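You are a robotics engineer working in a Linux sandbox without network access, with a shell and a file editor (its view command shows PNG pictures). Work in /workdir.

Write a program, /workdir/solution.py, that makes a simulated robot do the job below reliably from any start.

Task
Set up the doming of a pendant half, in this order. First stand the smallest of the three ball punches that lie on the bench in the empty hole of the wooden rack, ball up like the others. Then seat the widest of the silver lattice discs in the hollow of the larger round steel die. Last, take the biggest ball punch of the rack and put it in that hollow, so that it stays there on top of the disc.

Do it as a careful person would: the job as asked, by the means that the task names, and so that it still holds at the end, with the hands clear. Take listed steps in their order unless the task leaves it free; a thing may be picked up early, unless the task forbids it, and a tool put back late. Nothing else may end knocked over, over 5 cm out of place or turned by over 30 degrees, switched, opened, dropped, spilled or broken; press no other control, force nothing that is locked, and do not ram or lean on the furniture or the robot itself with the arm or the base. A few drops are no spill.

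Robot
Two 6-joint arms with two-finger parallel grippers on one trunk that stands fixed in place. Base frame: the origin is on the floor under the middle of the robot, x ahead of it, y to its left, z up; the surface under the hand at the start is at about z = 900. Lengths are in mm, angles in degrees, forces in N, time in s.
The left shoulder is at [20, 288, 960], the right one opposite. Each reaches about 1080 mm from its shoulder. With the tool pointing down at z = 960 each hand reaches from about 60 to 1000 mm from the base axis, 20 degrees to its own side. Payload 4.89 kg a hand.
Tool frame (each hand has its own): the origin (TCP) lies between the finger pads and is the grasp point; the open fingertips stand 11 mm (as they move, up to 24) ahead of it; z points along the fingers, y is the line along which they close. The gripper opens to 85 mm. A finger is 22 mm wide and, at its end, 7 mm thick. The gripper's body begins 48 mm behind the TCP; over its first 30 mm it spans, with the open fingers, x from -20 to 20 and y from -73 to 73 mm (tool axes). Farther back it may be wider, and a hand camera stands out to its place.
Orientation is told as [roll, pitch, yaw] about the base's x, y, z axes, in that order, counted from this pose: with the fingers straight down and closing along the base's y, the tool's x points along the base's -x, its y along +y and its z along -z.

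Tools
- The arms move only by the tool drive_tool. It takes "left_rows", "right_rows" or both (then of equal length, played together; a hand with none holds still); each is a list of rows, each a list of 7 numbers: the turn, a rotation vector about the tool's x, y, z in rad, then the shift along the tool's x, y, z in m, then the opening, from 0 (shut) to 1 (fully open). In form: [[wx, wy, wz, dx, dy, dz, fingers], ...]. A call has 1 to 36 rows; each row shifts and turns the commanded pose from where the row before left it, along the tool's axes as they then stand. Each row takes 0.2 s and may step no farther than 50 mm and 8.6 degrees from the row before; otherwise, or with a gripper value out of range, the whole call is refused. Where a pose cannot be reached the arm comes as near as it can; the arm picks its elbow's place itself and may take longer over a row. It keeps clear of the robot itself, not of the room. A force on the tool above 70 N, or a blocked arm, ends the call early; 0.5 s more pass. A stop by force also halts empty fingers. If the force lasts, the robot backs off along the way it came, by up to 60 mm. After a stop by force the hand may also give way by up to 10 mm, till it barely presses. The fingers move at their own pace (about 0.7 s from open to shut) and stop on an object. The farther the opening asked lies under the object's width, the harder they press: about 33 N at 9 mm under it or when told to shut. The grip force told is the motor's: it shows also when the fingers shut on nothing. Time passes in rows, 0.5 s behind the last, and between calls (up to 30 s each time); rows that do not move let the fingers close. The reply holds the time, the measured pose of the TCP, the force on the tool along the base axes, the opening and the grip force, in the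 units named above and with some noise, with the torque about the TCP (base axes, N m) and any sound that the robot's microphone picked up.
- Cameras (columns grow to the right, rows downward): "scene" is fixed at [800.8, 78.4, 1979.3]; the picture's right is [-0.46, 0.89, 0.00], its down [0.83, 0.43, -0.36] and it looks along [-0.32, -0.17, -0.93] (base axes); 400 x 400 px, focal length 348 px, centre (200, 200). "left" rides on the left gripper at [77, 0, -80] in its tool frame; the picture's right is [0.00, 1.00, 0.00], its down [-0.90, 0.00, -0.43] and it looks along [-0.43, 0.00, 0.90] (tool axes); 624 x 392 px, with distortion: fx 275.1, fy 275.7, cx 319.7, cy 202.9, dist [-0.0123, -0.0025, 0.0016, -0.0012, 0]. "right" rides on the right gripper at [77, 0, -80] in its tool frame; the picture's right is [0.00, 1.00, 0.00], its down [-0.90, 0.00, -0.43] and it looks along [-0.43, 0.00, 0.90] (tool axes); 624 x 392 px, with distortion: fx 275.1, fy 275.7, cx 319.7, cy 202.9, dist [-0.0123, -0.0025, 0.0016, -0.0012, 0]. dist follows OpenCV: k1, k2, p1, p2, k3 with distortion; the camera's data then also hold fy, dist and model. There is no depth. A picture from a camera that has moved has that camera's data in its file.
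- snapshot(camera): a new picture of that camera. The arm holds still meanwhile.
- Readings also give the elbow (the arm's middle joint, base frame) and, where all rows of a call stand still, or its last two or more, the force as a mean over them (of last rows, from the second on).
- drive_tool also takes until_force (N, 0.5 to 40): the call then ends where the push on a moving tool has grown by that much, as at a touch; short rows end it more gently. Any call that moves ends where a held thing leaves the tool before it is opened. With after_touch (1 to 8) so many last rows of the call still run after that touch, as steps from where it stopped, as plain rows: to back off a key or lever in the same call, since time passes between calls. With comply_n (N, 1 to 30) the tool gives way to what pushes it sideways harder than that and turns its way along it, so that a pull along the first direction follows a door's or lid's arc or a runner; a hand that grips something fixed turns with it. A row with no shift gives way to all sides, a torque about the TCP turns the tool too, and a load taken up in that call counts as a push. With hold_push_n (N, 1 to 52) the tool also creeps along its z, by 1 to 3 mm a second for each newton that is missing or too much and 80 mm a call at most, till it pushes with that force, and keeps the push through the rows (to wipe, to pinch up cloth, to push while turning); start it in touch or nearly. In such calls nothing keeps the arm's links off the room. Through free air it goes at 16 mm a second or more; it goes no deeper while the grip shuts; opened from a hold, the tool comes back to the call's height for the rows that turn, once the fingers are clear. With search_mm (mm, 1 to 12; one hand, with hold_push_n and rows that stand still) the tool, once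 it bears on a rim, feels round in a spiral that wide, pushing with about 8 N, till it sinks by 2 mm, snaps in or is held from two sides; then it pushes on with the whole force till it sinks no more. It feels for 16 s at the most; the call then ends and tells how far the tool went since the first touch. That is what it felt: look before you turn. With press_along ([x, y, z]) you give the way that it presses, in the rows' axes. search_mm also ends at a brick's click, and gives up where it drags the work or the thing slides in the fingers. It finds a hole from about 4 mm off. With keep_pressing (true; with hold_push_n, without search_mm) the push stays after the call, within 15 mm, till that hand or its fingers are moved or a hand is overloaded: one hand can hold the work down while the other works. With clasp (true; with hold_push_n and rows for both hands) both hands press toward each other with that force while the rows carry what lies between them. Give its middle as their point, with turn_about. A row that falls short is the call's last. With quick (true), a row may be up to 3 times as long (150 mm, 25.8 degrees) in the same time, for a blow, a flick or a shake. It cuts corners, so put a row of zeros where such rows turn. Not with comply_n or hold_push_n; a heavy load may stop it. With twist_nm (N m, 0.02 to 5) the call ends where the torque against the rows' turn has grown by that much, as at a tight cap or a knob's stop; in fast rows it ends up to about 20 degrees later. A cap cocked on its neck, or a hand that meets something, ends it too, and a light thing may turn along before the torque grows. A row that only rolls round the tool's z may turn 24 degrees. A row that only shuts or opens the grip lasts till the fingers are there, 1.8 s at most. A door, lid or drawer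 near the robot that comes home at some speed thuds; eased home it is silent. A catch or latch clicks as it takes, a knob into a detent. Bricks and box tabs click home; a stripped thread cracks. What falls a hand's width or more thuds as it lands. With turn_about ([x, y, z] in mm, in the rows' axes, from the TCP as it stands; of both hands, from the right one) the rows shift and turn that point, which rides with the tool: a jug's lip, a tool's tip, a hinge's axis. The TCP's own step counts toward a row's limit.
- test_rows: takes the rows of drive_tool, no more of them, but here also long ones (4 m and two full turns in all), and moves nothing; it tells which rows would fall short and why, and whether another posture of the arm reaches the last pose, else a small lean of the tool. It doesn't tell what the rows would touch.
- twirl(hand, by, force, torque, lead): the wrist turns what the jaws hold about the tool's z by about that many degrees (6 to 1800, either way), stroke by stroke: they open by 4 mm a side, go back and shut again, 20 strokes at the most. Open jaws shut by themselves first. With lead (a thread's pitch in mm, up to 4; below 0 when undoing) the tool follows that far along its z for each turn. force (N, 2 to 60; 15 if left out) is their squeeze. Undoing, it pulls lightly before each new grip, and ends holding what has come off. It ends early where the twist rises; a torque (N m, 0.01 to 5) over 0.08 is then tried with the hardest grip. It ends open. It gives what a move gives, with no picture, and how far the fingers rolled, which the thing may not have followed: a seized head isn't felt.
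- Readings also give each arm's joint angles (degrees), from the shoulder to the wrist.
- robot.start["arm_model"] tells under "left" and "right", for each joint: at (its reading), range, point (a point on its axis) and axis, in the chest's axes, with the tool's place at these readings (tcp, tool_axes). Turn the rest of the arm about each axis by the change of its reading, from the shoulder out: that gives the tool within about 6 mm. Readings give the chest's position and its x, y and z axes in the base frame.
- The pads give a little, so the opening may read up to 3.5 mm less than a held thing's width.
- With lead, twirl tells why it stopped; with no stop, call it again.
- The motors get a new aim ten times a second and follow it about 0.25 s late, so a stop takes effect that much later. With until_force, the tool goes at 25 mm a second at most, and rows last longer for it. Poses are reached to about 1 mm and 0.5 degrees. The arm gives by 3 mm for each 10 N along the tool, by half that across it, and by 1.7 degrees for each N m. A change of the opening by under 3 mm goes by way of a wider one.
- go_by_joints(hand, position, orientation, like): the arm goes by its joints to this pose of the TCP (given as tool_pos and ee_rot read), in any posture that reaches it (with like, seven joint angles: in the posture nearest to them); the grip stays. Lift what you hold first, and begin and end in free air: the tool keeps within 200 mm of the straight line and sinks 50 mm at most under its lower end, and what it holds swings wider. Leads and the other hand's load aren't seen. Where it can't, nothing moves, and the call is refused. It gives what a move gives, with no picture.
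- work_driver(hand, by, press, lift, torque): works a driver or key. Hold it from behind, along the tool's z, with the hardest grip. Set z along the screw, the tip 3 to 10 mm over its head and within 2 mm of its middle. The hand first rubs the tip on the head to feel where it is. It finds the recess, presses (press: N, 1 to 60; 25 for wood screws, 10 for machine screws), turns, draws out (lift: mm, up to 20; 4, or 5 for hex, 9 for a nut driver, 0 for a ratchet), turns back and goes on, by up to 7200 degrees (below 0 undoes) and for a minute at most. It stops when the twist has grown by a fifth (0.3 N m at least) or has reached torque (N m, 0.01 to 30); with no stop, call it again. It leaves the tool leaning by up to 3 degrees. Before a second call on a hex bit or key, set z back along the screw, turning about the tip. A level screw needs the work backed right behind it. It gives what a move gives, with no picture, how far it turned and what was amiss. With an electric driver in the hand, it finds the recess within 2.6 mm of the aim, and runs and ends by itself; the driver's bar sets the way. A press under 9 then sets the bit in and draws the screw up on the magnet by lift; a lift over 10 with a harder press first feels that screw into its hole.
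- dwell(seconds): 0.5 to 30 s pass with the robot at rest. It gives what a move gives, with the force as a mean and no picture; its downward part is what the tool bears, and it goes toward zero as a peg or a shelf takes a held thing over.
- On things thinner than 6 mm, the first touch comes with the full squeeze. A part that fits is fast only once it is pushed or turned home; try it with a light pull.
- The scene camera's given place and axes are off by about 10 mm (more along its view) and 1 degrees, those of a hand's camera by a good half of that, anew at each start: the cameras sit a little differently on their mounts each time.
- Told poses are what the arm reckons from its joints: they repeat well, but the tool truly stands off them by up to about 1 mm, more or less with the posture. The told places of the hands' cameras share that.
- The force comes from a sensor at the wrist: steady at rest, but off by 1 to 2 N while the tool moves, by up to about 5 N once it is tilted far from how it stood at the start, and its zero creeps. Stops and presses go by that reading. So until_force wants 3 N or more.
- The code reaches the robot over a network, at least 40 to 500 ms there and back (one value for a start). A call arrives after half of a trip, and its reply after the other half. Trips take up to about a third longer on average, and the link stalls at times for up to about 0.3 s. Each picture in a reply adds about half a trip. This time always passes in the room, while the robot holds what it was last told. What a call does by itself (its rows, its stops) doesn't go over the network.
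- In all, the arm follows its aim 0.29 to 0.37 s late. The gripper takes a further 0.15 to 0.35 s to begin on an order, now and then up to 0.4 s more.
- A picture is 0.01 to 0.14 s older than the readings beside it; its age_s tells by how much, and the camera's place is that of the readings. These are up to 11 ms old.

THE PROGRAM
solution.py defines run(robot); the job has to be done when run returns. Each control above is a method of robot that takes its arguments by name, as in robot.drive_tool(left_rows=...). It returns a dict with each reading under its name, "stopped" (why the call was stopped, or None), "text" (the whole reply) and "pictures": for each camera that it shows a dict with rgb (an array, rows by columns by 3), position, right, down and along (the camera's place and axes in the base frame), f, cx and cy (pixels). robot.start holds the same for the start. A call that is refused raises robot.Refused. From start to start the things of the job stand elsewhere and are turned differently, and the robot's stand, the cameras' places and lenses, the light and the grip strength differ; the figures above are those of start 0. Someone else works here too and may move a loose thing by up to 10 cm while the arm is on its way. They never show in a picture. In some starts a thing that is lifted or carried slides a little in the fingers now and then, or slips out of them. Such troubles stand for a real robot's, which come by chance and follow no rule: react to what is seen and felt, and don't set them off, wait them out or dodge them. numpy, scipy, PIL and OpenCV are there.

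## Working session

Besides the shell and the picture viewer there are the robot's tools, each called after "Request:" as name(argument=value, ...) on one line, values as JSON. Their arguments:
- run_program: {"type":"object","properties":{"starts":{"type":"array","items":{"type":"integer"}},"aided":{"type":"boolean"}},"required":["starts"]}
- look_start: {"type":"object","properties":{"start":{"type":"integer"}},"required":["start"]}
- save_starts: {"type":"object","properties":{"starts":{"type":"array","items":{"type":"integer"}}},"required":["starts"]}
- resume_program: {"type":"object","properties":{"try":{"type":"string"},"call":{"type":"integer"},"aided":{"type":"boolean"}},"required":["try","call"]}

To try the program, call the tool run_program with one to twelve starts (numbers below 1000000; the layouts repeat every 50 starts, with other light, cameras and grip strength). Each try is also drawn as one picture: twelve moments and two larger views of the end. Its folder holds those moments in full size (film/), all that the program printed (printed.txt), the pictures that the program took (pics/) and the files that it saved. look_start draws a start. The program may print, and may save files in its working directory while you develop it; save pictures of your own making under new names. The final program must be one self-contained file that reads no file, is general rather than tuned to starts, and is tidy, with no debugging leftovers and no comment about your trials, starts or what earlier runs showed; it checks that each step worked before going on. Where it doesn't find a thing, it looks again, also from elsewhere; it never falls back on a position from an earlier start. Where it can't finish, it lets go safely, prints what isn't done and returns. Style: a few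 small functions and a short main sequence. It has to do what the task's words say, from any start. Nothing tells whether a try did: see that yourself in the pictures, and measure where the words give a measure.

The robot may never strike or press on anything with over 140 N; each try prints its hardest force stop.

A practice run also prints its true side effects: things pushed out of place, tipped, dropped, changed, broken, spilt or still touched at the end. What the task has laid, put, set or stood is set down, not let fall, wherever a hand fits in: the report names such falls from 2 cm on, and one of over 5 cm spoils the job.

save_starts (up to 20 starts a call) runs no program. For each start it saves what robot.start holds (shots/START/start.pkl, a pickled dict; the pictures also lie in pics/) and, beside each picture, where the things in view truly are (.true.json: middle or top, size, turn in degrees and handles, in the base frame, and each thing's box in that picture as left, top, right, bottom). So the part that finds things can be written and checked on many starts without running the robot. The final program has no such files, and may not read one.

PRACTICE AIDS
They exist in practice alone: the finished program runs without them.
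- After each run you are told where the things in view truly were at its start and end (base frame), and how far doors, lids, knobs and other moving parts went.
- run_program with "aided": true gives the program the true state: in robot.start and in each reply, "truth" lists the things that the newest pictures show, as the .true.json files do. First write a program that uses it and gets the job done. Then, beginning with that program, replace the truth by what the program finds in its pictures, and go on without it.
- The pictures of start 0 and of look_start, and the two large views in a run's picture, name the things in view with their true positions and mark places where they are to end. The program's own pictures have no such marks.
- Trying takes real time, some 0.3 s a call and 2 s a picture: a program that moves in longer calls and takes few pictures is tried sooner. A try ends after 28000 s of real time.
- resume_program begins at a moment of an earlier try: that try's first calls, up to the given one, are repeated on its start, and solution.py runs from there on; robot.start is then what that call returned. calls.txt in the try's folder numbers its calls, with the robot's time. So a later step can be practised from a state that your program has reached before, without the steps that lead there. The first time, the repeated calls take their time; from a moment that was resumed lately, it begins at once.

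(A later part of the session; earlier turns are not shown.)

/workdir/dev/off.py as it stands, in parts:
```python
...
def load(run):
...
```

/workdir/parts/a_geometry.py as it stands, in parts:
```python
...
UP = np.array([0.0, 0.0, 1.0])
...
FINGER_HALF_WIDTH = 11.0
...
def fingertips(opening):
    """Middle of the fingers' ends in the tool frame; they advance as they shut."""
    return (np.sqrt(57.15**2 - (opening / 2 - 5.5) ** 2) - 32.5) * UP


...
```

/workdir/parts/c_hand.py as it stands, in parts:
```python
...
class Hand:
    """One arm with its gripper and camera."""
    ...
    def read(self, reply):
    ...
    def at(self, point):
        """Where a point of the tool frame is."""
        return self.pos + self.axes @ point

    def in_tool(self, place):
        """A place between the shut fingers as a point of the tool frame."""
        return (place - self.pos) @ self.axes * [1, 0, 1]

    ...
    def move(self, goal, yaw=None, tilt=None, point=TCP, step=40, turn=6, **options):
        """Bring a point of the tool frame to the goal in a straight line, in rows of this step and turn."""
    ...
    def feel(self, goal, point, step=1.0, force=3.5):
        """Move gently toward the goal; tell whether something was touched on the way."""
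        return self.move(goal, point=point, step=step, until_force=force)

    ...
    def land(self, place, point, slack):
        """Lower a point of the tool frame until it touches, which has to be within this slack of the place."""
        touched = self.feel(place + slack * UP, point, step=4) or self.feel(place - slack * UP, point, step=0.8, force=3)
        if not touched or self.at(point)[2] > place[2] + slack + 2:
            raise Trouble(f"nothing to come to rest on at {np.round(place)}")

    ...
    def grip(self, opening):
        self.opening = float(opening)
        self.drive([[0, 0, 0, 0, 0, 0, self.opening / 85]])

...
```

```bash
cd /workdir && cat dev/off.py dev/res.py dev/pick.py parts/probe.py; ls runs; ls dev; ls runs/018_start9; python dev/res.py 018
```

```text
import pickle,sys,glob,os,time,numpy as np,cv2
np.set_printoptions(suppress=True,linewidth=170,precision=1)
exec(open('/workdir/parts/a_geometry.py').read()+open('/workdir/parts/b_vision.py').read())
def load(run):
    L=pickle.load(open(run+'/log.pkl','rb')); f=run+'/mounts.pkl'
    if not os.path.exists(f):
        M={}
        for side,y in(('left',200),('right',-200)):
            P=[x['pic'] for x in L if x['side']==side and 'cal' in x['tag']][:8]
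            t=time.time(); M[side]=solve_mount(P,np.array([430.,y,900])); print(run,side,M[side][0].round(2),round(M[side][1],2),M[side][2],round(time.time()-t,1))
        pickle.dump(M,open(f,'wb'))
    M=pickle.load(open(f,'rb')); T={}
    for x in L:
        T={**T,**x['truth']}; x['T']=T
        x['v']=(lambda x=x:View(x['pic'],*M[x['side']][:2]))
    return L
def C(x,n): t=x['T'][n]; return np.array(t.get('centre',t.get('top')),float)
RUNS=sorted(glob.glob('/workdir/runs/009_*')+glob.glob('/workdir/runs/010_*'))
S,D,B,DIE='small ball punch','part-formed pendant half','medium ball punch','large doming die'
def crop(x,v,P,outline=None,half=60,layers=('warm','light'),k=2.5):
    c=v.pixels(P); out=[]
    A=np.array([[k,0,k*(half-c[0])],[0,k,k*(half-c[1])]]); sz=(int(2*half*k),)*2
    ims=[x['pic']['rgb'][...,::-1].copy()]
    for l in layers:
        lo,hi={'warm':(-.3,1),'light':(3.5,6.7),'untan':(-.5,.2),'dark':(-6.7,-3.5)}.get(l,(0,1))
        ims.append(cv2.applyColorMap(np.clip((v.layers[l]-lo)/(hi-lo)*255,0,255).astype(np.uint8),cv2.COLORMAP_TURBO))
    for im in ims:
        o=cv2.warpAffine(im,A,sz,flags=cv2.INTER_CUBIC)
        if outline is not None:
            for p in v.pixels(outline[0]): cv2.circle(o,tuple(np.rint(A@[*p,1]).astype(int)),1,(0,255,0) if im is ims[0] else (255,255,255),-1)
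        out.append(o)
    return np.hstack(out)
def tile(ims,cols,f='pics/a.png'):
    while len(ims)%cols: ims.append(ims[0]*0)
    cv2.imwrite(f,np.vstack([np.hstack(ims[i:i+cols]) for i in range(0,len(ims),cols)]))
import pickle,sys,glob,numpy as np
# summary of runs: usage res.py 018 [-v]
for run in sorted(sum([glob.glob(f'/workdir/runs/{a}_*') for a in sys.argv[1:] if a!='-v'],[]),key=lambda r:(r.split('/')[-1][:3],int(r.split('start')[-1]))):
    try: L=pickle.load(open(run+'/log.pkl','rb'))
    except Exception: L=[]
    T={}
    for x in L: T.update(x['truth'])
    s=''
    if T:
        die=np.array(T['large doming die']['centre']); d=T['part-formed pendant half']; b=T['medium ball punch']; p=T['small ball punch']
        s='disc %s tilt %s big %s tilt %s small %s'%(np.array(d['centre'])-die,d['tilt'],np.array(b['centre'])-die,b['tilt'],np.array(p['centre'])-T['second rack hole']['top'])
    print(run.split('/')[-1],s); print('    ',' | '.join(l.strip().replace('DBG ','') for l in open(run+'/dbg.txt')))
import pickle,sys,numpy as np,cv2
sys.path.insert(0,'/workdir/dev')
from sheet import sheet
# usage: pick.py out cols scale run:tag[:n] ...
ims=[];cache={}
for a in sys.argv[4:]:
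    run,tag,*n=a.split(':')
    if run not in cache: cache={run:pickle.load(open(f'runs/{run}/log.pkl','rb'))}
    L=cache[run]
    xs=[x for x in L if x['tag']==tag] if not tag.replace('-','').isdigit() else (L[int(tag.split('-')[0]):int(tag.split('-')[-1])+1])
    if n: xs=[xs[int(n[0])]]
    for x in xs:
        im=x['pic']['rgb'][...,::-1].copy(); cv2.putText(im,run[4:]+' '+str([i for i,y in enumerate(L) if y is x][0])+' '+x['tag'][:40],(5,20),0,0.6,(0,255,255),2); ims.append(im)
sheet(ims,sys.argv[1],int(sys.argv[2]),float(sys.argv[3]))

def run(robot):
    h = Hand(robot, "right", {}); h.opening = 50.
    def say(tag, quiet=False):
        s = robot.snapshot(camera='right')
        t = {t['name']: t for t in s['truth']}['part-formed pendant half']
        if not quiet: print(tag, h.pos, round(h.tilt), h.width, t['centre'], t['tilt'])
        return np.array(t['centre']), t['tilt']
    def corner(w, t): return fingertips(w) + [np.sign(t) * FINGER_HALF_WIDTH, 0, 0]
    def flip():
        h.grip(50); p, t = say('', True); foot = np.r_[p[:2], 900]
        if t > 90: return
        h.fly(foot + 40 * UP, 0, 36, corner(41, 1)); h.land(foot, corner(50, 1), 5); h.grip(32)
        pt = h.in_tool(foot); h.move(foot + 30 * UP, point=pt, step=10); h.move(foot + 30 * UP, 0, -64, pt)
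        h.feel(foot + 15 * UP, pt, step=0.8, force=3); h.grip(55); h.move(h.pos + 50 * UP, step=10)
    flip()
    for tilt, push, w in ((0, 3, 39.5), (0, 10, 38), (0, 25, 38), (36, 3, 39.5), (36, 15, 39), (-36, 15, 39)):
        h.grip(46); h.move(h.pos * [1, 1, 0] + [0, 0, 990], 0, 0); p, _ = say('', True); foot = np.r_[p[:2], 900]
        h.move(foot + 30 * UP, 0, tilt, corner(41, tilt)); h.land(foot, corner(46, tilt), 5)
        h.move(h.pos - push * 0.3 * UP)
        h.opening = w; r = robot.drive_tool(right_rows=[[0] * 6 + [x / 85] for x in np.linspace(43, w, 8)] + [[0] * 6 + [w / 85]] * 3); h.read(r)
        print(f'tilt {tilt} push {push} w {w}', r["right_force"], r['right_width'], r['right_grip_force'], h.pos)
        try:
            z = h.pos[2]; h.move(h.pos + 14 * UP, step=3); say('   lifted'); h.move(h.pos - 9 * UP)
        except Trouble: print('   lost')
        except KeyError: print('   unseen')
        h.grip(50); h.move(h.pos + 30 * UP)
002_start1
005_start0
006_start1
006_start11
007_start11
008_start0
009_start1
009_start2
009_start3
009_start4
010_start13
010_start15
010_start25
010_start34
010_start35
010_start38
010_start42
010_start44
010_start5
010_start6
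010_start7
010_start9
011_start5
011_start6
012_start5
013_start5
013_start6
014_start5
015_start5
016_start5
017_start5
018_start25
018_start34
018_start35
018_start38
018_start44
018_start9
019_start9
020_start9
021_start9
022_start9
023_start9
024_start9
base.py
cam.py
kin.py
layouts.npy
logsheet.py
off.py
pick.py
res.py
sheet.py
slides.py
calls.txt
dbg.txt
film
film.png
log.pkl
pics
printed.txt
solution.py
trace.txt
018_start9 disc [-314.  142.  -35.] tilt 180 big [-290.  466.   18.] tilt 180 small [-1.  1. 45.]
     [call 81 t 135] stopped: stopped in row 10 (left hand): it sank and bears again, or is held from two sides; the commanded pose is now the measured one | stands 0.37 1.0 | [call 122] heard: thud | Setback: the lattice disc slipped out of the fingers | seated 0.51 0.077 4.3 | Setback: the hollow shows no disc | Setback: the right hand cannot reach [ 510. -474.  904.] | seated 0.5 0.076 3.3 | Setback: the hollow shows no disc | Setback: the dished lattice disc is nowhere to be seen | seated 0.51 0.076 3.3 | Setback: the hollow shows no disc | Setback: the right hand cannot reach [ 508. -473.  904.] | seated 0.5 0.072 3.3 | Setback: the hollow shows no disc | Setback: the right hand cannot reach [ 509. -473.  904.] | seated 0.51 0.069 3.1 | Setback: the hollow shows no disc | Not done: lay the disc in the die; seat the disc level; take the big punch from the rack; rest the big punch on the disc
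018_start25 disc [ 0.  0. 12.] tilt 0 big [ 16. -17.  42.] tilt 61 small [ 0.  0. 45.]
     stands 0.37 1.0 | seated 1.0 0.305 3.1 | seated 1.0 0.3 2.9 | seated 1.0 0.301 0.6 | racked 1.0 | ball [ 0.6 -0.7 -0.7] | rests 0.72 | The doming is set up.
018_start34 disc [  15. -120.  -35.] tilt 0 big [-57. 491.  18.] tilt 180 small [ 1.  0. 45.]
     [call 81 t 147] stopped: stopped in row 10 (left hand): it sank and bears again, or is held from two sides; the commanded pose is now the measured one | stands 0.4 1.0 | Setback: the right hand cannot reach [ 559. -473.  904.] | seated 0.52 0.074 3.5 | Setback: the hollow shows no disc | Setback: the right hand cannot reach [ 559. -474.  904.] | seated 0.49 0.078 3.1 | Setback: the hollow shows no disc | Setback: the right hand cannot reach [ 560. -474.  904.] | seated 0.52 0.071 2.7 | Setback: the hollow shows no disc | Setback: the right hand cannot reach [ 560. -474.  904.] | seated 0.54 0.072 3.1 | Setback: the hollow shows no disc | Setback: the right hand cannot reach [ 559. -474.  904.] | seated 0.51 0.073 2.5 | Setback: the hollow shows no disc | Not done: lay the disc in the die; seat the disc level; take the big punch from the rack; rest the big punch on the disc
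018_start35 disc [-1. -2. 12.] tilt 3 big [ 17. -16.  42.] tilt 61 small [ 1.  0. 45.]
     stands 0.39 1.0 | seated 1.0 0.227 3.7 | seated 1.0 0.227 3.8 | seated 1.0 0.223 1.1 | racked 1.0 | ball [-0.   0.5  1.1] | rests 0.48 | The doming is set up.
018_start38 disc [ 1.  1. 12.] tilt 2 big [ 16. -19.  42.] tilt 60 small [-1. -1. 45.]
     Setback: the rack is nowhere to be seen | stands 1.0 0.7 | stands 0.39 1.0 | [call 209 t 328] stopped: stopped in row 6 (right hand): the held thing left the tool; the commanded pose is now the measured one | Setback: the lattice disc slipped out of the fingers | seated 0.53 0.06 8.5 | Setback: the hollow shows no disc | seated 0.82 0.157 1.3 | seated 0.82 0.158 1.4 | seated 0.84 0.159 1.4 | racked 1.0 | ball [ 0.1 -1.2  2.5] | rests 0.78 | The doming is set up.
018_start44 disc [ 1. -1. 12.] tilt 3 big [ 17. -18.  42.] tilt 60 small [ 1.  1. 45.]
     stands 0.42 1.0 | seated 1.0 0.184 1.6 | seated 1.0 0.179 1.6 | seated 1.0 0.182 1.5 | racked 1.0 | ball [-0.6 -0.6  2.5] | rests 0.62 | The doming is set up.
```

View /workdir/start0/pics/000_scene.png

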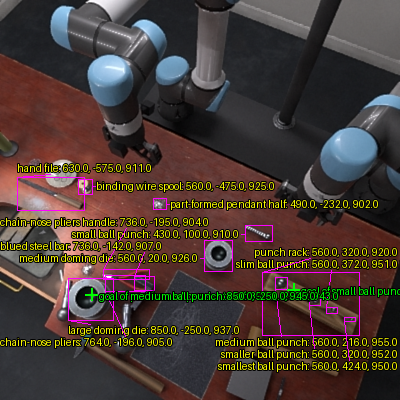

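```bash
cd /workdir && cat runs/018_start38/printed.txt | tail -5; grep -n "pick_disc\|lay_disc" runs/018_start38/trace.txt | cut -c1-260 | tail -42; grep -l "slipped\|left the tool" runs/*/dbg.txt runs/*/printed.txt
```

```text
calls 343 pictures 86 time 530.9
90:200 t310.6 right grip<pick_disc<lay_disc_in_die<attempt n1  pos [617.4, -448.2, 1047.3] rot [0.1, -17.9, -40.1] F [0.4, 0.4, 0.9] w 50.5 g 0.1 
91:201 t311.9 right move<fly<pick_disc<lay_disc_in_die n3  pos [617.5, -448.4, 1050.2] rot [-0.1, -5.2, -40.0] F [0.8, -0.3, 0.4] w 50.5 g 0.0 
93:205 t320.1 right move<feel<land<pick_disc n12 {'until_force': 3.5} pos [617.5, -448.2, 926.3] rot [-0.2, -5.1, -40.0] F [0.3, -0.1, 1.1] w 50.0 g 0.0 
94:206 t322.5 right move<feel<land<pick_disc n12 {'until_force': 3} pos [617.6, -448.3, 921.6] rot [0.2, -4.9, -40.0] F [0.3, -0.4, 1.8] w 50.5 g 0.1 stopped in row 9 (right hand): the force on the tool changed by as much as was asked; the commanded pose now l
95:207 t323.4 right move<pick_disc<lay_disc_in_die<attempt n1  pos [617.5, -448.4, 922.6] rot [0.2, -4.9, -40.0] F [0.3, -0.5, 0.6] w 50.5 g 0.0 
96:208 t325.4 right grip<take<pick_disc<lay_disc_in_die n1  pos [617.1, -448.2, 923.3] rot [0.2, -4.9, -40.0] F [0.3, 0.1, 0.7] w 40.5 g 31.5 
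109:235 t357.8 right grip<pick_disc<lay_disc_in_die<attempt n1  pos [615.6, -451.8, 1048.0] rot [0.2, -17.8, -40.3] F [0.5, 0.3, 0.9] w 50.5 g 0.0 
110:236 t359.1 right move<fly<pick_disc<lay_disc_in_die n3  pos [615.2, -452.0, 1050.0] rot [-0.1, -5.3, -39.8] F [0.6, -0.3, 1.0] w 50.5 g 0.1 
112:240 t367.1 right move<feel<land<pick_disc n12 {'until_force': 3.5} pos [615.9, -452.4, 926.9] rot [-0.1, -5.2, -39.8] F [0.6, -0.1, 1.1] w 50.5 g 0.1 
113:241 t369.5 right move<feel<land<pick_disc n13 {'until_force': 3} pos [615.0, -452.0, 921.7] rot [0.0, -5.2, -39.8] F [0.3, -0.5, 1.5] w 50.8 g 0.5 stopped in row 9 (right hand): the force on the tool changed by as much as was asked; the commanded pose now 
114:242 t370.4 right move<pick_disc<lay_disc_in_die<attempt n1  pos [615.0, -452.1, 922.7] rot [-0.1, -5.3, -39.8] F [0.3, -0.4, 1.0] w 50.5 g 0.1 
115:243 t372.6 right grip<take<pick_disc<lay_disc_in_die n1  pos [615.2, -452.0, 923.5] rot [0.0, -5.2, -39.8] F [0.7, -0.4, 0.7] w 40.5 g 31.5 
119:251 t382.1 right move<fly<hover_over_die<lay_disc_in_die n3  pos [846.1, -296.2, 1031.4] rot [-0.1, -11.1, -44.9] F [0.5, -0.5, 1.1] w 40.5 g 30.9 
120:254 t386.0 right move<feel<land<lay_disc_in_die n10 {'until_force': 3.5} pos [846.4, -295.8, 994.5] rot [-0.1, -11.1, -44.9] F [0.2, -0.4, 1.1] w 40.5 g 31.6 
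121:255 t388.3 right move<feel<land<lay_disc_in_die n16 {'until_force': 3} pos [846.1, -296.2, 990.7] rot [0.4, -10.9, -45.0] F [0.5, -0.4, 1.7] w 40.5 g 30.8 stopped in row 9 (right hand): the force on the tool changed by as much as was asked; the commanded p
122:256 t389.8 right grip<release<lay_disc_in_die<attempt n1  pos [846.0, -296.1, 991.2] rot [0.3, -10.9, -45.0] F [0.4, -0.5, 2.5] w 43.5 g 0.0 
123:257 t391.7 right move<release<lay_disc_in_die<attempt n6  pos [839.7, -289.2, 1039.4] rot [-0.1, -11.1, -44.9] F [0.8, -0.7, 0.5] w 44.0 g 0.1 
runs/010_start25/dbg.txt
runs/010_start35/dbg.txt
runs/010_start6/dbg.txt
runs/010_start9/dbg.txt
runs/011_start6/dbg.txt
runs/018_start38/dbg.txt
runs/018_start9/dbg.txt
runs/007_start11/printed.txt
runs/022_start9/printed.txt
```

```bash
cd /workdir && grep -n "" runs/018_start9/trace.txt | sed -n 62,84p | cut -c1-260; python - <<'E'
import pickle
L=pickle.load(open('runs/018_start9/log.pkl','rb'))
for i,x in enumerate(L):
    t=x['truth'].get('part-formed pendant half')
    print(i,x['call'],x['side'],x['tag'],t and (t['centre'],t['tilt']))
print(list(L[30]['truth'].values())[:3])
E
```

```text
62:128 t203.2 right move<fly<inspect<close_look n8  pos [836.9, -212.2, 1107.6] rot [-0.1, 4.2, 45.2] F [0.3, 0.0, -0.2] w 46.5 g 0.2 
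63:131 t205.9 right grip<release<let_go<attempt n1  pos [836.7, -212.0, 1107.7] rot [-0.1, 4.1, 45.1] F [0.7, 0.2, -0.1] w 61.7 g 0.0 
64:132 t207.2 right move<release<let_go<attempt n2  pos [836.6, -211.5, 1121.5] rot [-0.1, 4.1, 45.1] F [0.4, 0.0, -0.2] w 61.7 g 0.0 
65:133 t209.7 right move<fly<inspect<sightings n8  pos [820.0, -248.7, 1157.3] rot [-0.1, -0.9, -0.2] F [0.8, 0.2, -0.4] w 61.7 g 0.1 
66:136 t213.5 right move<fly<inspect<close_look n8  pos [836.6, -212.1, 1107.9] rot [0.1, 3.8, 45.0] F [0.3, 0.3, -0.1] w 61.7 g 0.1 
67:139 t217.3 right move<fly<inspect<sightings n8  pos [535.1, -119.2, 1148.4] rot [-0.2, 8.9, 0.3] F [0.6, -0.3, 0.3] w 61.7 g 0.1 
68:142 t220.1 right move<fly<inspect<close_look n3  pos [548.7, -107.2, 1033.2] rot [0.2, 9.1, -0.1] F [0.7, -0.1, 0.2] w 61.7 g 0.0 
69:145 t223.4 right move<fly<inspect<find_disc n5  pos [483.6, -109.2, 1047.5] rot [-0.2, -18.1, -0.2] F [1.6, -0.3, -0.8] w 61.7 g 0.1 
70:148 t227.6 right move<fly<inspect<close_look n9  pos [564.2, -440.1, 1032.9] rot [0.2, 8.8, 45.3] F [0.5, 0.9, -0.3] w 61.7 g 0.1 
71:151 t231.4 right move<fly<inspect<close_look n8  pos [569.7, -471.0, 1032.9] rot [0.0, 9.0, 0.1] F [0.2, 0.4, -0.3] w 61.7 g 0.0 
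72:154 t234.7 right grip<release<let_go<attempt n1  pos [569.6, -471.0, 1032.9] rot [0.0, 9.0, 0.1] F [0.6, 0.5, -0.1] w 77.5 g 0.0 
73:155 t236.0 right move<release<let_go<attempt n2  pos [571.6, -471.6, 1047.2] rot [0.0, 9.0, 0.1] F [0.4, 0.7, -0.4] w 77.5 g 0.0 
74:156 t239.5 right move<fly<inspect<sightings n9  pos [820.3, -250.2, 1157.4] rot [0.0, -0.7, 0.0] F [0.6, 0.3, -1.0] w 77.5 g 0.0 
75:159 t243.5 right move<fly<inspect<close_look n8  pos [836.4, -211.3, 1107.8] rot [-0.1, 3.8, 44.8] F [0.4, 0.2, 0.0] w 77.5 g 0.0 
76:162 t246.9 right grip<release<let_go<attempt n1  pos [836.5, -211.6, 1107.7] rot [-0.1, 3.8, 44.8] F [0.3, 0.1, -0.2] w 85.2 g 0.0 
77:163 t248.1 right move<release<let_go<attempt n2  pos [837.6, -210.8, 1122.3] rot [-0.2, 3.6, 44.8] F [0.6, 0.4, -0.6] w 85.2 g 0.1 
78:164 t250.5 right move<fly<inspect<sightings n8  pos [819.7, -248.3, 1156.4] rot [0.0, -0.5, -0.1] F [0.7, 0.0, -0.5] w 85.2 g 0.1 
79:167 t254.3 right move<fly<inspect<close_look n8  pos [837.0, -212.0, 1108.0] rot [-0.2, 3.8, 45.1] F [0.6, 0.5, -0.2] w 85.2 g 0.1 
80:170 t258.1 right move<fly<inspect<sightings n8  pos [535.5, -119.3, 1148.4] rot [-0.1, 8.9, 0.2] F [0.6, 0.1, -0.7] w 85.2 g 0.1 
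81:173 t260.9 right move<fly<inspect<close_look n3  pos [548.5, -107.8, 1032.8] rot [-0.1, 9.1, -0.2] F [0.4, 0.5, -0.3] w 85.2 g 0.1 
82:176 t264.2 right move<fly<inspect<find_disc n5  pos [483.9, -108.3, 1048.4] rot [0.0, -17.7, -0.2] F [1.6, 0.1, -0.5] w 85.2 g 0.0 
83:179 t268.6 right move<fly<inspect<close_look n10  pos [576.9, -478.7, 1033.4] rot [0.4, 8.5, 0.2] F [-0.1, 0.2, -0.4] w 85.2 g 0.0 
84:182 t272.7 right move<fly<inspect<find_disc n9  pos [506.4, -472.0, 1048.3] rot [0.0, -18.1, -40.1] F [1.3, 0.7, -0.3] w 85.2 g 0.0 
0 3 left calibrate ([475.0, -119.0, 902.0], 0)
1 6 left calibrate ([475.0, -119.0, 902.0], 0)
2 9 left calibrate ([475.0, -119.0, 902.0], 0)
3 12 left calibrate ([475.0, -119.0, 902.0], 0)
4 15 left calibrate ([475.0, -119.0, 902.0], 0)
5 18 left calibrate ([475.0, -119.0, 902.0], 0)
6 21 left calibrate ([475.0, -119.0, 902.0], 0)
7 24 left calibrate ([475.0, -119.0, 902.0], 0)
8 28 right calibrate ([475.0, -119.0, 902.0], 0)
9 31 right calibrate ([475.0, -119.0, 902.0], 0)
10 34 right calibrate ([475.0, -119.0, 902.0], 0)
11 37 right calibrate ([475.0, -119.0, 902.0], 0)
12 40 right calibrate ([475.0, -119.0, 902.0], 0)
13 43 right calibrate ([475.0, -119.0, 902.0], 0)
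14 46 right calibrate ([475.0, -119.0, 902.0], 0)
15 49 right calibrate ([475.0, -119.0, 902.0], 0)
16 53 left look<inspect<sightings ([475.0, -119.0, 902.0], 0)
17 56 left look<inspect<close_look ([475.0, -119.0, 902.0], 0)
18 61 left look<confirm<grip_punch ([475.0, -119.0, 902.0], 0)
19 68 left look<inspect<sightings ([475.0, -119.0, 902.0], 0)
20 71 left look<inspect<close_look ([475.0, -119.0, 902.0], 0)
21 75 left look<inspect<stand_small_punch ([475.0, -119.0, 902.0], 0)
22 87 left look<inspect<sightings ([475.0, -119.0, 902.0], 0)
23 90 left look<inspect<close_look ([475.0, -119.0, 902.0], 0)
24 94 right look<inspect<sightings ([475.0, -119.0, 902.0], 0)
25 97 right look<inspect<sightings ([475.0, -119.0, 902.0], 0)
26 100 right look<inspect<sightings ([475.0, -119.0, 902.0], 0)
27 103 right look<inspect<close_look ([475.0, -119.0, 902.0], 0)
28 106 right look<inspect<sightings ([475.0, -119.0, 902.0], 0)
29 109 right look<inspect<close_look ([475.0, -119.0, 902.0], 0)
30 112 right look<inspect<find_disc ([475.0, -119.0, 902.0], 0)
31 117 right look<confirm<pick_disc ([475.0, -119.0, 902.0], 0)
32 127 right look<inspect<sightings ([486.0, -108.0, 902.0], 180)
33 130 right look<inspect<close_look ([486.0, -108.0, 902.0], 180)
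34 135 right look<inspect<sightings ([486.0, -108.0, 902.0], 180)
35 138 right look<inspect<close_look ([486.0, -108.0, 902.0], 180)
36 141 right look<inspect<sightings ([486.0, -108.0, 902.0], 180)
37 144 right look<inspect<close_look ([486.0, -108.0, 902.0], 180)
38 147 right look<inspect<find_disc ([486.0, -108.0, 902.0], 180)
39 150 right look<inspect<close_look ([486.0, -108.0, 902.0], 180)
40 153 right look<inspect<close_look ([486.0, -108.0, 902.0], 180)
41 158 right look<inspect<sightings ([486.0, -108.0, 902.0], 180)
42 161 right look<inspect<close_look ([486.0, -108.0, 902.0], 180)
43 166 right look<inspect<sightings ([486.0, -108.0, 902.0], 180)
44 169 right look<inspect<close_look ([486.0, -108.0, 902.0], 180)
45 172 right look<inspect<sightings ([486.0, -108.0, 902.0], 180)
46 175 right look<inspect<close_look ([486.0, -108.0, 902.0], 180)
47 178 right look<inspect<find_disc ([486.0, -108.0, 902.0], 180)
48 181 right look<inspect<close_look ([486.0, -108.0, 902.0], 180)
49 184 right look<inspect<find_disc ([486.0, -108.0, 902.0], 180)
50 187 right look<inspect<sightings ([486.0, -108.0, 902.0], 180)
51 190 right look<inspect<close_look ([486.0, -108.0, 902.0], 180)
52 193 right look<inspect<sightings ([486.0, -108.0, 902.0], 180)
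53 196 right look<inspect<close_look ([486.0, -108.0, 902.0], 180)
54 199 right look<inspect<close_look ([486.0, -108.0, 902.0], 180)
55 202 right look<inspect<close_look ([486.0, -108.0, 902.0], 180)
56 205 right look<inspect<sightings ([486.0, -108.0, 902.0], 180)
57 208 right look<inspect<close_look ([486.0, -108.0, 902.0], 180)
58 211 right look<inspect<sightings ([486.0, -108.0, 902.0], 180)
59 214 right look<inspect<close_look ([486.0, -108.0, 902.0], 180)
60 217 right look<inspect<sightings ([486.0, -108.0, 902.0], 180)
61 220 right look<inspect<close_look ([486.0, -108.0, 902.0], 180)
62 223 right look<inspect<find_disc ([486.0, -108.0, 902.0], 180)
63 226 right look<inspect<close_look ([486.0, -108.0, 902.0], 180)
64 229 right look<inspect<close_look ([486.0, -108.0, 902.0], 180)
65 232 right look<inspect<sightings ([486.0, -108.0, 902.0], 180)
66 235 right look<inspect<close_look ([486.0, -108.0, 902.0], 180)
67 238 right look<inspect<sightings ([486.0, -108.0, 902.0], 180)
68 241 right look<inspect<sightings ([486.0, -108.0, 902.0], 180)
69 244 right look<inspect<sightings ([486.0, -108.0, 902.0], 180)
70 247 right look<inspect<sightings ([486.0, -108.0, 902.0], 180)
71 250 right look<inspect<close_look ([486.0, -108.0, 902.0], 180)
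72 253 right look<inspect<sightings ([486.0, -108.0, 902.0], 180)
73 256 right look<inspect<close_look ([486.0, -108.0, 902.0], 180)
74 259 right look<inspect<sightings ([486.0, -108.0, 902.0], 180)
75 262 right look<inspect<close_look ([486.0, -108.0, 902.0], 180)
76 265 right look<inspect<close_look ([486.0, -108.0, 902.0], 180)
77 268 right look<inspect<sightings ([486.0, -108.0, 902.0], 180)
78 271 right look<inspect<sightings ([486.0, -108.0, 902.0], 180)
79 274 right look<inspect<sightings ([486.0, -108.0, 902.0], 180)
80 277 right look<inspect<close_look ([486.0, -108.0, 902.0], 180)
81 280 right look<inspect<close_look ([486.0, -108.0, 902.0], 180)
82 283 right look<inspect<sightings ([486.0, -108.0, 902.0], 180)
83 288 right look<inspect<sightings ([486.0, -108.0, 902.0], 180)
84 291 right look<inspect<close_look ([486.0, -108.0, 902.0], 180)
85 296 right look<inspect<sightings ([486.0, -108.0, 902.0], 180)
86 299 right look<inspect<close_look ([486.0, -108.0, 902.0], 180)
87 302 right look<inspect<sightings ([486.0, -108.0, 902.0], 180)
88 305 right look<inspect<close_look ([486.0, -108.0, 902.0], 180)
89 308 right look<inspect<find_disc ([486.0, -108.0, 902.0], 180)
90 311 right look<inspect<close_look ([486.0, -108.0, 902.0], 180)
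91 316 right look<inspect<sightings ([486.0, -108.0, 902.0], 180)
92 319 right look<inspect<close_look ([486.0, -108.0, 902.0], 180)
93 324 right look<inspect<sightings ([486.0, -108.0, 902.0], 180)
94 327 right look<inspect<close_look ([486.0, -108.0, 902.0], 180)
95 330 right look<inspect<sightings ([486.0, -108.0, 902.0], 180)
96 333 right look<inspect<close_look ([486.0, -108.0, 902.0], 180)
97 336 right look<inspect<find_disc ([486.0, -108.0, 902.0], 180)
98 339 right look<inspect<close_look ([486.0, -108.0, 902.0], 180)
99 344 right look<inspect<sightings ([486.0, -108.0, 902.0], 180)
100 347 right look<inspect<close_look ([486.0, -108.0, 902.0], 180)
[{'name': 'small ball punch', 'centre': [509.0, 269.0, 953.0], 'size': [25.0, 25.0, 90.0], 'yaw': -164.0, 'tilt': 180, 'foot_top_z': [908.0, 998.0]}, {'name': 'second rack hole', 'top': [510.0, 268.0, 908.0], 'size': [16.0, 16.0], 'yaw': -90.0}, {'name': 'part-formed pendant half', 'centre': [475.0, -119.0, 902.0], 'size': [41.0, 41.0, 5.0], 'yaw': -154.0, 'tilt': 0, 'foot_top_z': [900.0, 905.0]}]
```

```bash
cd /workdir && for r in 010_start25 010_start35 010_start6 010_start9 011_start6; do echo $r; cat runs/$r/dbg.txt | head -20 | cut -c1-200; done; cat runs/007_start11/printed.txt | cut -c1-200 | tail -20; grep -n "" runs/018_start9/trace.txt | sed -n 54,62p | cut -c1-260; sed -n 120,124p runs/018_start9/calls.txt; sed -n 205,212p runs/018_start38/calls.txt
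```

```text
010_start25
{'name': 'small ball punch', 'centre': [380.0, 150.0, 910.0], 'size': [25.0, 25.0, 90.0], 'yaw': -90.0, 'tilt': 94, 'foot_top_z': [895.0, 926.0]}
small grasp | in tool [-0.4  0.1 25.2] yaw -93.0 tilt 94 tool 90 -36 w 14.0 at [380. 150. 910.]  t 93.4
small lifted | in tool [ 0.1 -0.3 24.8] yaw -93.0 tilt 94 tool 90 -36 w 14.0 at [380. 150. 960.]  t 96.6
small over rack | in tool [-0.3  0.6 25.3] yaw 180.0 tilt 105 tool 0 -25 w 14.0 at [ 535.  358. 1032.]  t 106.4
small upright | in tool [ 0.1  0.4 25.5] yaw 180.0 tilt 180 tool 0 50 w 14.0 at [ 420.  319. 1074.]  t 111.6
small above | in tool [-0.1  0.1 25.1] yaw 180.0 tilt 179 tool 0 50 w 14.0 at [510. 318. 991.]  t 116.9
tail off [-0.2 -0.2 -0.2]
depth [-1.2 -0.3 31.4]
small in | in tool [ 0.2 -0.4 25.4] yaw 180.0 tilt 179 tool 0 50 w 14.0 at [511. 318. 953.]  t 127.0
small done | in tool [-0.3 -0.4 85.1] yaw 180.0 tilt 180 tool 0 50 w 30.0 at [511. 318. 953.]  t 132.4
   [call 122 t 178] stopped: stopped in row 1 (right hand): the held thing left the tool; the commanded pose is now the measured one
disc grasp | in tool [ 2.7  4.8 25.5] yaw -65.0 tilt 4 tool 0 12 w 32.8 at [480. -38. 903.]  t 179.7
disc lifted | in tool [ 25.3   3.5 133.9] yaw -65.0 tilt 0 tool 0 12 w 32.8 at [480. -39. 902.]  t 183.5
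disc over | in tool [153.6 220.1 106.1] yaw -65.0 tilt 0 tool 0 12 w 32.8 at [480. -39. 902.]  t 187.7
{'name': 'part-formed pendant half', 'centre': [480.0, -39.0, 902.0], 'size': [41.0, 41.0, 5.0], 'yaw': -65.0, 'tilt': 0, 'foot_top_z': [900.0, 905.0]}
ball grasp | in tool [-24.1   0.   31.4] yaw -90.0 tilt 180 tool 0 -50 w 31.6 at [510. 266. 955.]  t 210.1
ball up | in tool [-24.1  -0.1  31.9] yaw -90.0 tilt 180 tool 0 -50 w 31.6 at [510. 266. 999.]  t 214.5
ball level | in tool [-23.5   0.4  31.5] yaw -90.0 tilt 97 tool 0 34 w 31.6 at [350.  61. 972.]  t 224.1
ball laid | in tool [-23.7   0.1  31.9] yaw -90.0 tilt 96 tool 0 34 w 31.6 at [352.  60. 913.]  t 232.6
ball let go | in tool [ 9.5 -0.2 81. ] yaw -90.0 tilt 96 tool 0 34 w 50.4 at [352.  60. 913.]  t 237.9
010_start35
{'name': 'small ball punch', 'centre': [430.0, 50.0, 910.0], 'size': [25.0, 25.0, 90.0], 'yaw': -90.0, 'tilt': 94, 'foot_top_z': [895.0, 926.0]}
small grasp | in tool [ 0.5  0.  23.9] yaw -93.0 tilt 94 tool 90 -36 w 13.9 at [430.  50. 910.]  t 91.6
small lifted | in tool [ 0.4 -0.  24.4] yaw -93.0 tilt 94 tool 90 -36 w 13.9 at [430.  50. 960.]  t 94.8
small over rack | in tool [ 0.4  0.4 25.2] yaw -146.0 tilt 105 tool 0 -25 w 13.6 at [ 583.  259. 1033.]  t 104.2
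small upright | in tool [-0.6  0.2 25.3] yaw -170.0 tilt 180 tool 0 50 w 13.6 at [ 472.  218. 1074.]  t 109.5
small above | in tool [-0.7 -0.1 25.1] yaw -170.0 tilt 180 tool 0 50 w 13.6 at [562. 218. 991.]  t 114.7
tail off [ 2.1 -0.   0.1]
depth [-0.6 -0.4 31.7]
small in | in tool [ 0.1 -0.6 24.8] yaw -170.0 tilt 179 tool 0 50 w 13.6 at [560. 218. 953.]  t 125.0
small done | in tool [ 0.1 -0.  84.8] yaw -170.0 tilt 180 tool 0 50 w 29.9 at [560. 218. 953.]  t 130.2
   [call 122 t 175] stopped: stopped in row 1 (right hand): the held thing left the tool; the commanded pose is now the measured one
disc grasp | in tool [ 3.2  4.2 22.5] yaw 45.0 tilt 15 tool -2 12 w 33.3 at [ 526. -299.  904.]  t 175.9
disc lifted | in tool [ 26.    2.7 131.6] yaw 45.0 tilt 0 tool -2 12 w 33.3 at [ 526. -300.  902.]  t 179.7
disc over | in tool [133.2   7.  108. ] yaw 45.0 tilt 0 tool 0 12 w 33.3 at [ 526. -300.  902.]  t 182.9
{'name': 'part-formed pendant half', 'centre': [526.0, -300.0, 902.0], 'size': [41.0, 41.0, 5.0], 'yaw': 45.0, 'tilt': 0, 'foot_top_z': [900.0, 905.0]}
ball grasp | in tool [-24.3   0.2  31.7] yaw -90.0 tilt 180 tool 0 -50 w 31.6 at [560. 166. 955.]  t 205.7
ball up | in tool [-24.4   0.1  31.8] yaw -90.0 tilt 180 tool 0 -50 w 31.6 at [ 560.  166. 1000.]  t 210.2
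ball level | in tool [-24.    0.5  32.3] yaw -90.0 tilt 97 tool 0 34 w 31.6 at [402.  60. 972.]  t 219.4
ball laid | in tool [-24.6   0.2  32.2] yaw -90.0 tilt 96 tool 0 34 w 31.6 at [402.  60. 913.]  t 227.6
ball let go | in tool [ 9.1 -0.2 81.2] yaw -90.0 tilt 96 tool 0 34 w 50.7 at [401.  60. 913.]  t 232.8
010_start6
{'name': 'small ball punch', 'centre': [480.0, 100.0, 910.0], 'size': [25.0, 25.0, 90.0], 'yaw': -90.0, 'tilt': 94, 'foot_top_z': [895.0, 926.0]}
small grasp | in tool [ 0.5  0.3 24.4] yaw -94.0 tilt 94 tool 90 -36 w 14.0 at [480. 100. 910.]  t 84.0
small lifted | in tool [ 0.8  0.3 24.4] yaw -94.0 tilt 94 tool 90 -36 w 14.0 at [480. 100. 960.]  t 86.9
small over rack | in tool [ 1.3  0.1 24.4] yaw 178.0 tilt 104 tool 0 -25 w 14.0 at [ 632.  308. 1032.]  t 95.6
small upright | in tool [ 2.6 -0.4 24.8] yaw 176.0 tilt 179 tool 0 50 w 14.0 at [ 520.  267. 1073.]  t 100.5
small above | in tool [ 2.1 -0.3 25.1] yaw 170.0 tilt 180 tool 0 50 w 13.7 at [610. 267. 990.]  t 105.2
tail off [-0.1 -0.3 -1.7]
depth [-1.3 -0.8 29.8]
small in | in tool [ 2.5 -0.5 25.4] yaw 170.0 tilt 180 tool 0 50 w 13.7 at [611. 268. 953.]  t 114.6
small done | in tool [ 2.1 -0.4 85.6] yaw 170.0 tilt 180 tool 0 50 w 30.0 at [611. 268. 953.]  t 119.3
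MOVED at pre [ 544. -127.  902.] [541. -67. 902.]
   [call 134 t 181] stopped: stopped in row 1 (right hand): the held thing left the tool; the commanded pose is now the measured one
disc grasp | in tool [ 2.5 -4.1 21.1] yaw -72.0 tilt 16 tool 0 12 w 32.4 at [541. -71. 905.]  t 181.8
disc lifted | in tool [ 23.9  -2.7 131.5] yaw -73.0 tilt 0 tool 0 12 w 32.4 at [542. -70. 902.]  t 185.3
disc over | in tool [155.8 186.3 103. ] yaw -73.0 tilt 0 tool 0 12 w 32.4 at [542. -70. 902.]  t 188.8
{'name': 'part-formed pendant half', 'centre': [542.0, -70.0, 902.0], 'size': [41.0, 41.0, 5.0], 'yaw': -73.0, 'tilt': 0, 'foot_top_z': [900.0, 905.0]}
ball grasp | in tool [-23.7  -0.1  31.8] yaw -90.0 tilt 180 tool 0 -50 w 31.6 at [610. 216. 955.]  t 209.5
ball up | in tool [-24.1  -0.1  31.8] yaw -90.0 tilt 180 tool 0 -50 w 31.6 at [610. 216. 999.]  t 213.6
ball level | in tool [-24.5   0.4  32.7] yaw -90.0 tilt 98 tool 0 34 w 31.6 at [452.  61. 972.]  t 222.2
ball laid | in tool [-24.9  -0.3  33.3] yaw -90.0 tilt 96 tool 0 34 w 31.6 at [453.  60. 913.]  t 229.8
010_start9
{'name': 'small ball punch', 'centre': [380.0, 100.0, 910.0], 'size': [25.0, 25.0, 90.0], 'yaw': -90.0, 'tilt': 94, 'foot_top_z': [895.0, 926.0]}
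small grasp | in tool [-0.  -0.  25.3] yaw -96.0 tilt 94 tool 90 -36 w 13.9 at [380. 100. 910.]  t 82.8
small lifted | in tool [-0.1  0.4 25.3] yaw -95.0 tilt 94 tool 90 -36 w 13.9 at [379. 100. 959.]  t 85.6
small over rack | in tool [-0.1 -0.5 25.1] yaw 177.0 tilt 105 tool 0 -25 w 13.9 at [ 534.  307. 1031.]  t 94.1
small upright | in tool [-1.  -0.6 25.2] yaw 179.0 tilt 180 tool 0 50 w 13.9 at [ 420.  268. 1076.]  t 98.8
small above | in tool [-0.8 -0.8 24.7] yaw 179.0 tilt 179 tool 0 50 w 13.9 at [510. 268. 992.]  t 103.3
tail off [ 0.  -1.   0.9]
depth [-0.4  0.7 32.9]
small in | in tool [-1.  -0.5 24.9] yaw 179.0 tilt 180 tool 0 50 w 13.9 at [511. 267. 953.]  t 112.9
small done | in tool [-0.9 -0.7 84.2] yaw 179.0 tilt 180 tool 0 50 w 30.1 at [511. 267. 953.]  t 117.4
   [call 122 t 156] stopped: stopped in row 1 (right hand): the held thing left the tool; the commanded pose is now the measured one
disc grasp | in tool [ 2.8 -4.4 20.9] yaw -156.0 tilt 16 tool 0 12 w 33.2 at [ 475. -123.  905.]  t 157.7
disc lifted | in tool [ 26.2  -3.5 131. ] yaw -155.0 tilt 0 tool 0 12 w 33.2 at [ 475. -122.  902.]  t 161.0
disc over | in tool [344.6 127.2  62.9] yaw -155.0 tilt 0 tool 0 12 w 33.2 at [ 475. -122.  902.]  t 164.9
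{'name': 'part-formed pendant half', 'centre': [475.0, -122.0, 902.0], 'size': [41.0, 41.0, 5.0], 'yaw': -155.0, 'tilt': 0, 'foot_top_z': [900.0, 905.0]}
ball grasp | in tool [-23.3  -0.4  32. ] yaw -90.0 tilt 180 tool 0 -50 w 31.6 at [510. 216. 955.]  t 185.6
ball up | in tool [-23.2  -0.8  31.6] yaw -90.0 tilt 179 tool 0 -50 w 31.6 at [ 509.  214. 1000.]  t 189.7
ball level | in tool [-22.5  -0.6  33.1] yaw -90.0 tilt 99 tool 0 34 w 31.6 at [351.  60. 971.]  t 198.2
ball laid | in tool [-23.4  -0.9  31.4] yaw -90.0 tilt 96 tool 0 34 w 31.6 at [351.  59. 913.]  t 205.8
ball let go | in tool [10.1 -1.2 80.9] yaw -90.0 tilt 96 tool 0 34 w 50.5 at [351.  59. 913.]  t 210.3
011_start6
Starting over: the grip closed on 33 mm, not 41 mm
DBG seated 0.53 0.078 2.1
   [call 158 t 235] stopped: stopped in row 6 (right hand): the held thing left the tool; the commanded pose is now the measured one
   [call 158] heard: thud
WIDTH fin -30 36 37.3
right grip 30 32.7 5.2 [-0.1, -1.0, 7.5] stopped in row 1 (right hand): the held thing left the tool; the commanded pose is now the measured one
WIDTH fin -30 30 32.7
right grip 50 50.5 0.1 [0.7, 0.0, 0.0] None
right move [ 782.8 -319.5  956.6] err [-0.7  0.5 -4.5] 0.1 stop None F [0.4, -0.4, -0.1] w 50.5 q [-2.7, 34.7, 0.0, 72.4, 107.2, 89.9, 27.1] t 289.6 []
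right move [ 782. -319.  960.] err [-0.2  0.2  0.6] 0.25 stop None F [0.1, -0.1, -0.4] w 50.5 q [-2.7, 34.3, 0.0, 71.7, 106.1, 89.9, 57.5] t 291.4 []
right move [ 782. -319.  928.] err [ 0.3  0.3 -0.2] 0.0 stop None F [0.5, 0.0, 0.3] w 50.5 q [-2.7, 35.8, 0.0, 74.3, 110.1, 89.9, 57.5] t 293.9 []
right move [ 782.3 -318.7  917.8] err [ 0.  -0.4  3.5] 0.0 stop stopped in row 15 (right hand): the force on the tool changed by as much as was asked; the commanded pose now lies on the row's line, as
   touched [ 782.3 -319.1  921.3] [0.3, -0.3, 0.8] 50.5
right move [ 782.3 -319.1  922.8] err [ 0.   0.1 -0.8] 0.0 stop None F [0.1, -0.5, 0.3] w 50.5 q [-2.7, 36.1, 0.0, 74.7, 110.8, 89.9, 57.5] t 299.9 []
right grip 44 44.3 0.0 [0.5, -0.7, 0.7] None
WIDTH fin -60 44 44.3
right grip 39 40.0 0.7 [0.3, -0.3, 1.1] None
WIDTH fin -60 39 40.0
right grip 36 36.5 0.3 [0.5, -0.2, 4.2] None
WIDTH fin -60 36 36.5
right grip 30 31.6 2.5 [-0.5, -0.5, 7.2] None
WIDTH fin -60 30 31.6
right grip 50 50.5 0.0 [0.7, -0.6, 0.0] None
right move [ 782.7 -319.1  956.6] err [-0.2  0.  -4.3] 0.0 stop None F [0.4, 0.3, 0.1] w 50.5 q [-2.7, 34.6, 0.0, 72.5, 107.4, 90.0, 57.5] t 320.6 []
54:118 t186.9 right move<feel<land<pick_disc n12 {'until_force': 3.5} pos [472.8, -117.7, 926.2] rot [0.0, -4.9, 0.0] F [0.9, -0.4, 0.0] w 49.9 g 0.2 
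55:119 t189.3 right move<feel<land<pick_disc n12 {'until_force': 3} pos [472.6, -117.4, 921.6] rot [0.0, -4.9, 0.0] F [1.3, -0.2, 0.0] w 50.5 g 0.0 stopped in row 9 (right hand): the force on the tool changed by as much as was asked; the commanded pose now l
56:120 t190.2 right move<pick_disc<lay_disc_in_die<attempt n1  pos [472.5, -117.7, 922.5] rot [0.0, -4.9, 0.0] F [1.1, -0.4, -0.3] w 50.5 g 0.1 
57:121 t191.8 right grip<take<pick_disc<lay_disc_in_die n1  pos [472.5, -118.0, 923.3] rot [0.3, -5.1, 0.5] F [0.6, 0.1, -0.1] w 40.9 g 30.8 
58:122 t193.8 right move<rise<fly<inspect n6  pos [472.0, -118.2, 1049.1] rot [-0.1, -5.0, 0.0] F [0.9, -0.1, -0.6] w 31.6 g 0.0 
59:123 t195.1 right grip<release<let_go<attempt n1  pos [472.1, -118.1, 1049.1] rot [-0.1, -5.0, 0.0] F [1.1, -0.1, -0.4] w 46.5 g 0.1 
60:124 t196.2 right move<release<let_go<attempt n2  pos [471.1, -117.8, 1064.6] rot [-0.1, -5.0, 0.0] F [0.7, 0.1, -0.6] w 46.5 g 0.0 
61:125 t199.2 right move<fly<inspect<sightings n10  pos [819.5, -247.8, 1155.9] rot [0.3, -1.0, 0.2] F [0.6, -0.2, -0.7] w 46.5 g 0.0 
62:128 t203.2 right move<fly<inspect<close_look n8  pos [836.9, -212.2, 1107.6] rot [-0.1, 4.2, 45.2] F [0.3, 0.0, -0.2] w 46.5 g 0.2 
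120 190.2 s drive_tool
121 191.8 s drive_tool
122 193.8 s drive_tool
123 195.1 s drive_tool
124 196.2 s drive_tool
205 320.1 s drive_tool
206 322.5 s drive_tool
207 323.4 s drive_tool
208 325.4 s drive_tool
209 327.6 s drive_tool
210 329.1 s drive_tool
211 330.2 s drive_tool
212 332.6 s drive_tool
```

```bash
cd /workdir && cat > parts/probe.py <<'E'

def run(robot):
    h = Hand(robot, "right", {}); h.opening = 50.
    def say(tag, quiet=False):
        for cam in ('right', 'scene'):
            t = {t['name']: t for t in robot.snapshot(camera=cam)['truth']}.get('part-formed pendant half')
            if t: break
        else:
            print(tag, 'unseen', h.width); return None, None
        if not quiet: print(tag, h.pos, round(h.tilt), h.width, t['centre'], t['tilt'])
        return np.array(t['centre']), t['tilt']
    def corner(w, t): return fingertips(w) + [np.sign(t) * FINGER_HALF_WIDTH, 0, 0]
    def home():
        h.grip(50); h.move(h.pos + 40 * UP); h.move(np.array([470, -120, 1000.]), 0, 0); return say('home')
    def flip():
        p, t = home(); foot = np.r_[p[:2], 900]
        if t > 90: return foot
        h.move(foot + 40 * UP, 0, 36, corner(41, 1)); h.land(foot, corner(50, 1), 5); h.grip(32)
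        pt = h.in_tool(foot); h.move(foot + 30 * UP, point=pt, step=10); h.move(foot + 30 * UP, 0, -64, pt)
        h.feel(foot + 15 * UP, pt, step=0.8, force=3); h.grip(55); h.move(h.pos + 50 * UP, step=10)
        p, t = home(); return np.r_[p[:2], 900]
    for tilt, push, w in ((28, 1, 39.5), (28, 1, 39.0), (15, 1, 39.5), (28, 0, 39.5)):
        foot = flip(); h.grip(46)
        h.move(foot + 30 * UP, 0, tilt, corner(41, tilt)); h.land(foot, corner(46, tilt), 5)
        h.move(h.pos - push * UP)
        h.opening = w; r = robot.drive_tool(right_rows=[[0] * 6 + [x / 85] for x in np.linspace(43, w, 8)] + [[0] * 6 + [w / 85]] * 3); h.read(r)
        print(f'tilt {tilt} push {push} w {w}', r["right_force"], r['right_width'], r['right_grip_force'], h.pos)
        try:
            pt = h.in_tool(foot); h.move(foot + 30 * UP, point=pt, step=4); say('   lifted')
            h.move(foot + 30 * UP, 0, -66, pt); say('   turned')
            print('   touch', h.feel(foot + 19 * UP, pt, step=0.8, force=3), h.at(pt)); say('   down'); h.grip(55); h.move(h.pos + 50 * UP, step=10)
        except Trouble as e: print('   lost', e)
    home()
E
cat parts/a_geometry.py parts/b_vision.py parts/c_hand.py parts/probe.py | sed '/self.model = /d' > solution.py
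```

```text
(no output)
```

Request:
resume_program(try="020_start9", call=147, aided=true)

```text
start 9: the program ran to its end; ended at 386 s after 82 calls; force stops 0; side effects: none; picture: runs/025_start9/film.png
truly, at the start (base frame, mm): small ball punch middle [380.0, 100.0, 910.0], turned -90.0 degrees; second rack hole top [510.0, 268.0, 908.0], turned -90.0 degrees; part-formed pendant half middle [475.0, -119.0, 902.0], turned -154.0 degrees; large doming die hollow top [800.0, -250.0, 943.0], turned -90.0 degrees; medium ball punch middle [510.0, 216.0, 955.0], turned -90.0 degrees; large doming die middle [800.0, -250.0, 937.0], turned -90.0 degrees; medium doming die middle [510.0, 20.0, 926.0], turned -90.0 degrees; smaller ball punch middle [510.0, 320.0, 952.0], turned -90.0 degrees; slim ball punch middle [510.0, 372.0, 951.0], turned -90.0 degrees; punch rack middle [510.0, 320.0, 920.0], turned -90.0 degrees
truly, at the end (base frame, mm): small ball punch middle [509.0, 269.0, 953.0], turned -164.0 degrees; second rack hole top [510.0, 268.0, 908.0], turned -90.0 degrees; part-formed pendant half middle [495.0, -133.0, 902.0], turned -38.0 degrees; large doming die hollow top [800.0, -250.0, 943.0], turned -90.0 degrees; medium ball punch middle [510.0, 216.0, 955.0], turned -90.0 degrees; large doming die middle [800.0, -250.0, 937.0], turned -90.0 degrees; medium doming die middle [510.0, 20.0, 926.0], turned -90.0 degrees; smaller ball punch middle [510.0, 320.0, 952.0], turned -90.0 degrees; slim ball punch middle [510.0, 372.0, 951.0], turned -90.0 degrees; blued steel bar middle [686.0, -141.0, 907.0], turned 89.0 degrees; chain-nose pliers handle middle [686.0, -195.0, 904.0], turned to 0.0 degrees (shut 0.0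, open 28.0); smallest ball punch middle [510.0, 424.0, 950.0], turned -90.0 degrees; punch rack middle [510.0, 320.0, 920.0], turned -90.0 degrees; chain-nose pliers middle [714.0, -196.0, 905.0], turned -76.0 degrees; swage block middle [732.0, -121.0, 926.0], turned 173.0 degrees; abrasive sheet middle [742.0, 43.0, 900.0], its own corners [[602.0, 158.0, 900.0], [602.0, -72.0, 901.0], [882.0, -72.0, 901.0], [882.0, 158.0, 900.0]], 100% lying open
truly, parts that move: chain-nose pliers handle turns from 0 (shut) to 28 (open) degrees: 0 at the start, 0 to 0 on the way, 0 at the end
home [ 470.1 -120.8 1000.5] 0 50.5 [473.0, -125.0, 902.0] 0
home [ 470.2 -119.9  999.9] 0 50.5 [495.0, -131.0, 902.0] 180
tilt 28 push 1 w 39.5 [2.0, -0.2, 5.1] 40.0 0.9 [ 494.5 -131.   924.5]
   lost stopped in row 6 (right hand): the held thing left the tool; the commanded pose is now the measured one
home [ 469.4 -119.9 1000.1] 0 50.5 [496.0, -132.0, 902.0] 180
tilt 28 push 1 w 39.0 [1.5, -0.7, 5.5] 40.0 0.1 [ 494.4 -132.2  924.6]
   lifted [ 494.7 -132.7  952.7] 28 39.7 [495.0, -132.0, 902.0] 180
   turned [ 521.  -132.4  930.1] -66 39.7 [495.0, -132.0, 902.0] 180
   touch True [ 496.54964401 -132.52907014  919.94933098]
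   down [ 521.2 -132.4  919.7] -66 39.7 [495.0, -132.0, 902.0] 180
home [ 470.2 -120.5 1000.2] 0 49.6 [495.0, -132.0, 902.0] 180
tilt 15 push 1 w 39.5 [0.7, -0.1, 3.4] 39.7 0.7 [ 499.4 -131.5  924.3]
   lifted [ 499.9 -132.7  952.6] 15 39.7 [496.0, -132.0, 902.0] 180
   turned [ 519.9 -131.2  930. ] -66 39.7 [496.0, -132.0, 902.0] 180
   touch True [ 495.41212945 -133.01693579  920.08768505]
   down [ 520.1 -132.9  919.5] -66 39.7 [496.0, -132.0, 902.0] 180
home [ 470.2 -121.   999.9] 0 50.5 [496.0, -132.0, 902.0] 180
tilt 28 push 0 w 39.5 [1.6, -0.3, 0.6] 40.0 0.3 [ 495.4 -132.7  925. ]
   lifted [ 495.5 -132.1  955. ] 28 40.0 [495.0, -133.0, 902.0] 180
   turned [ 520.8 -131.7  928.6] -66 40.0 [495.0, -133.0, 902.0] 180
   touch True [ 496.12151398 -131.80819254  920.89264947]
   down [ 521.1 -131.9  919.7] -66 40.0 [495.0, -133.0, 902.0] 180
home [ 469.8 -120.1 1000.2] 0 49.9 [495.0, -133.0, 902.0] 180
```

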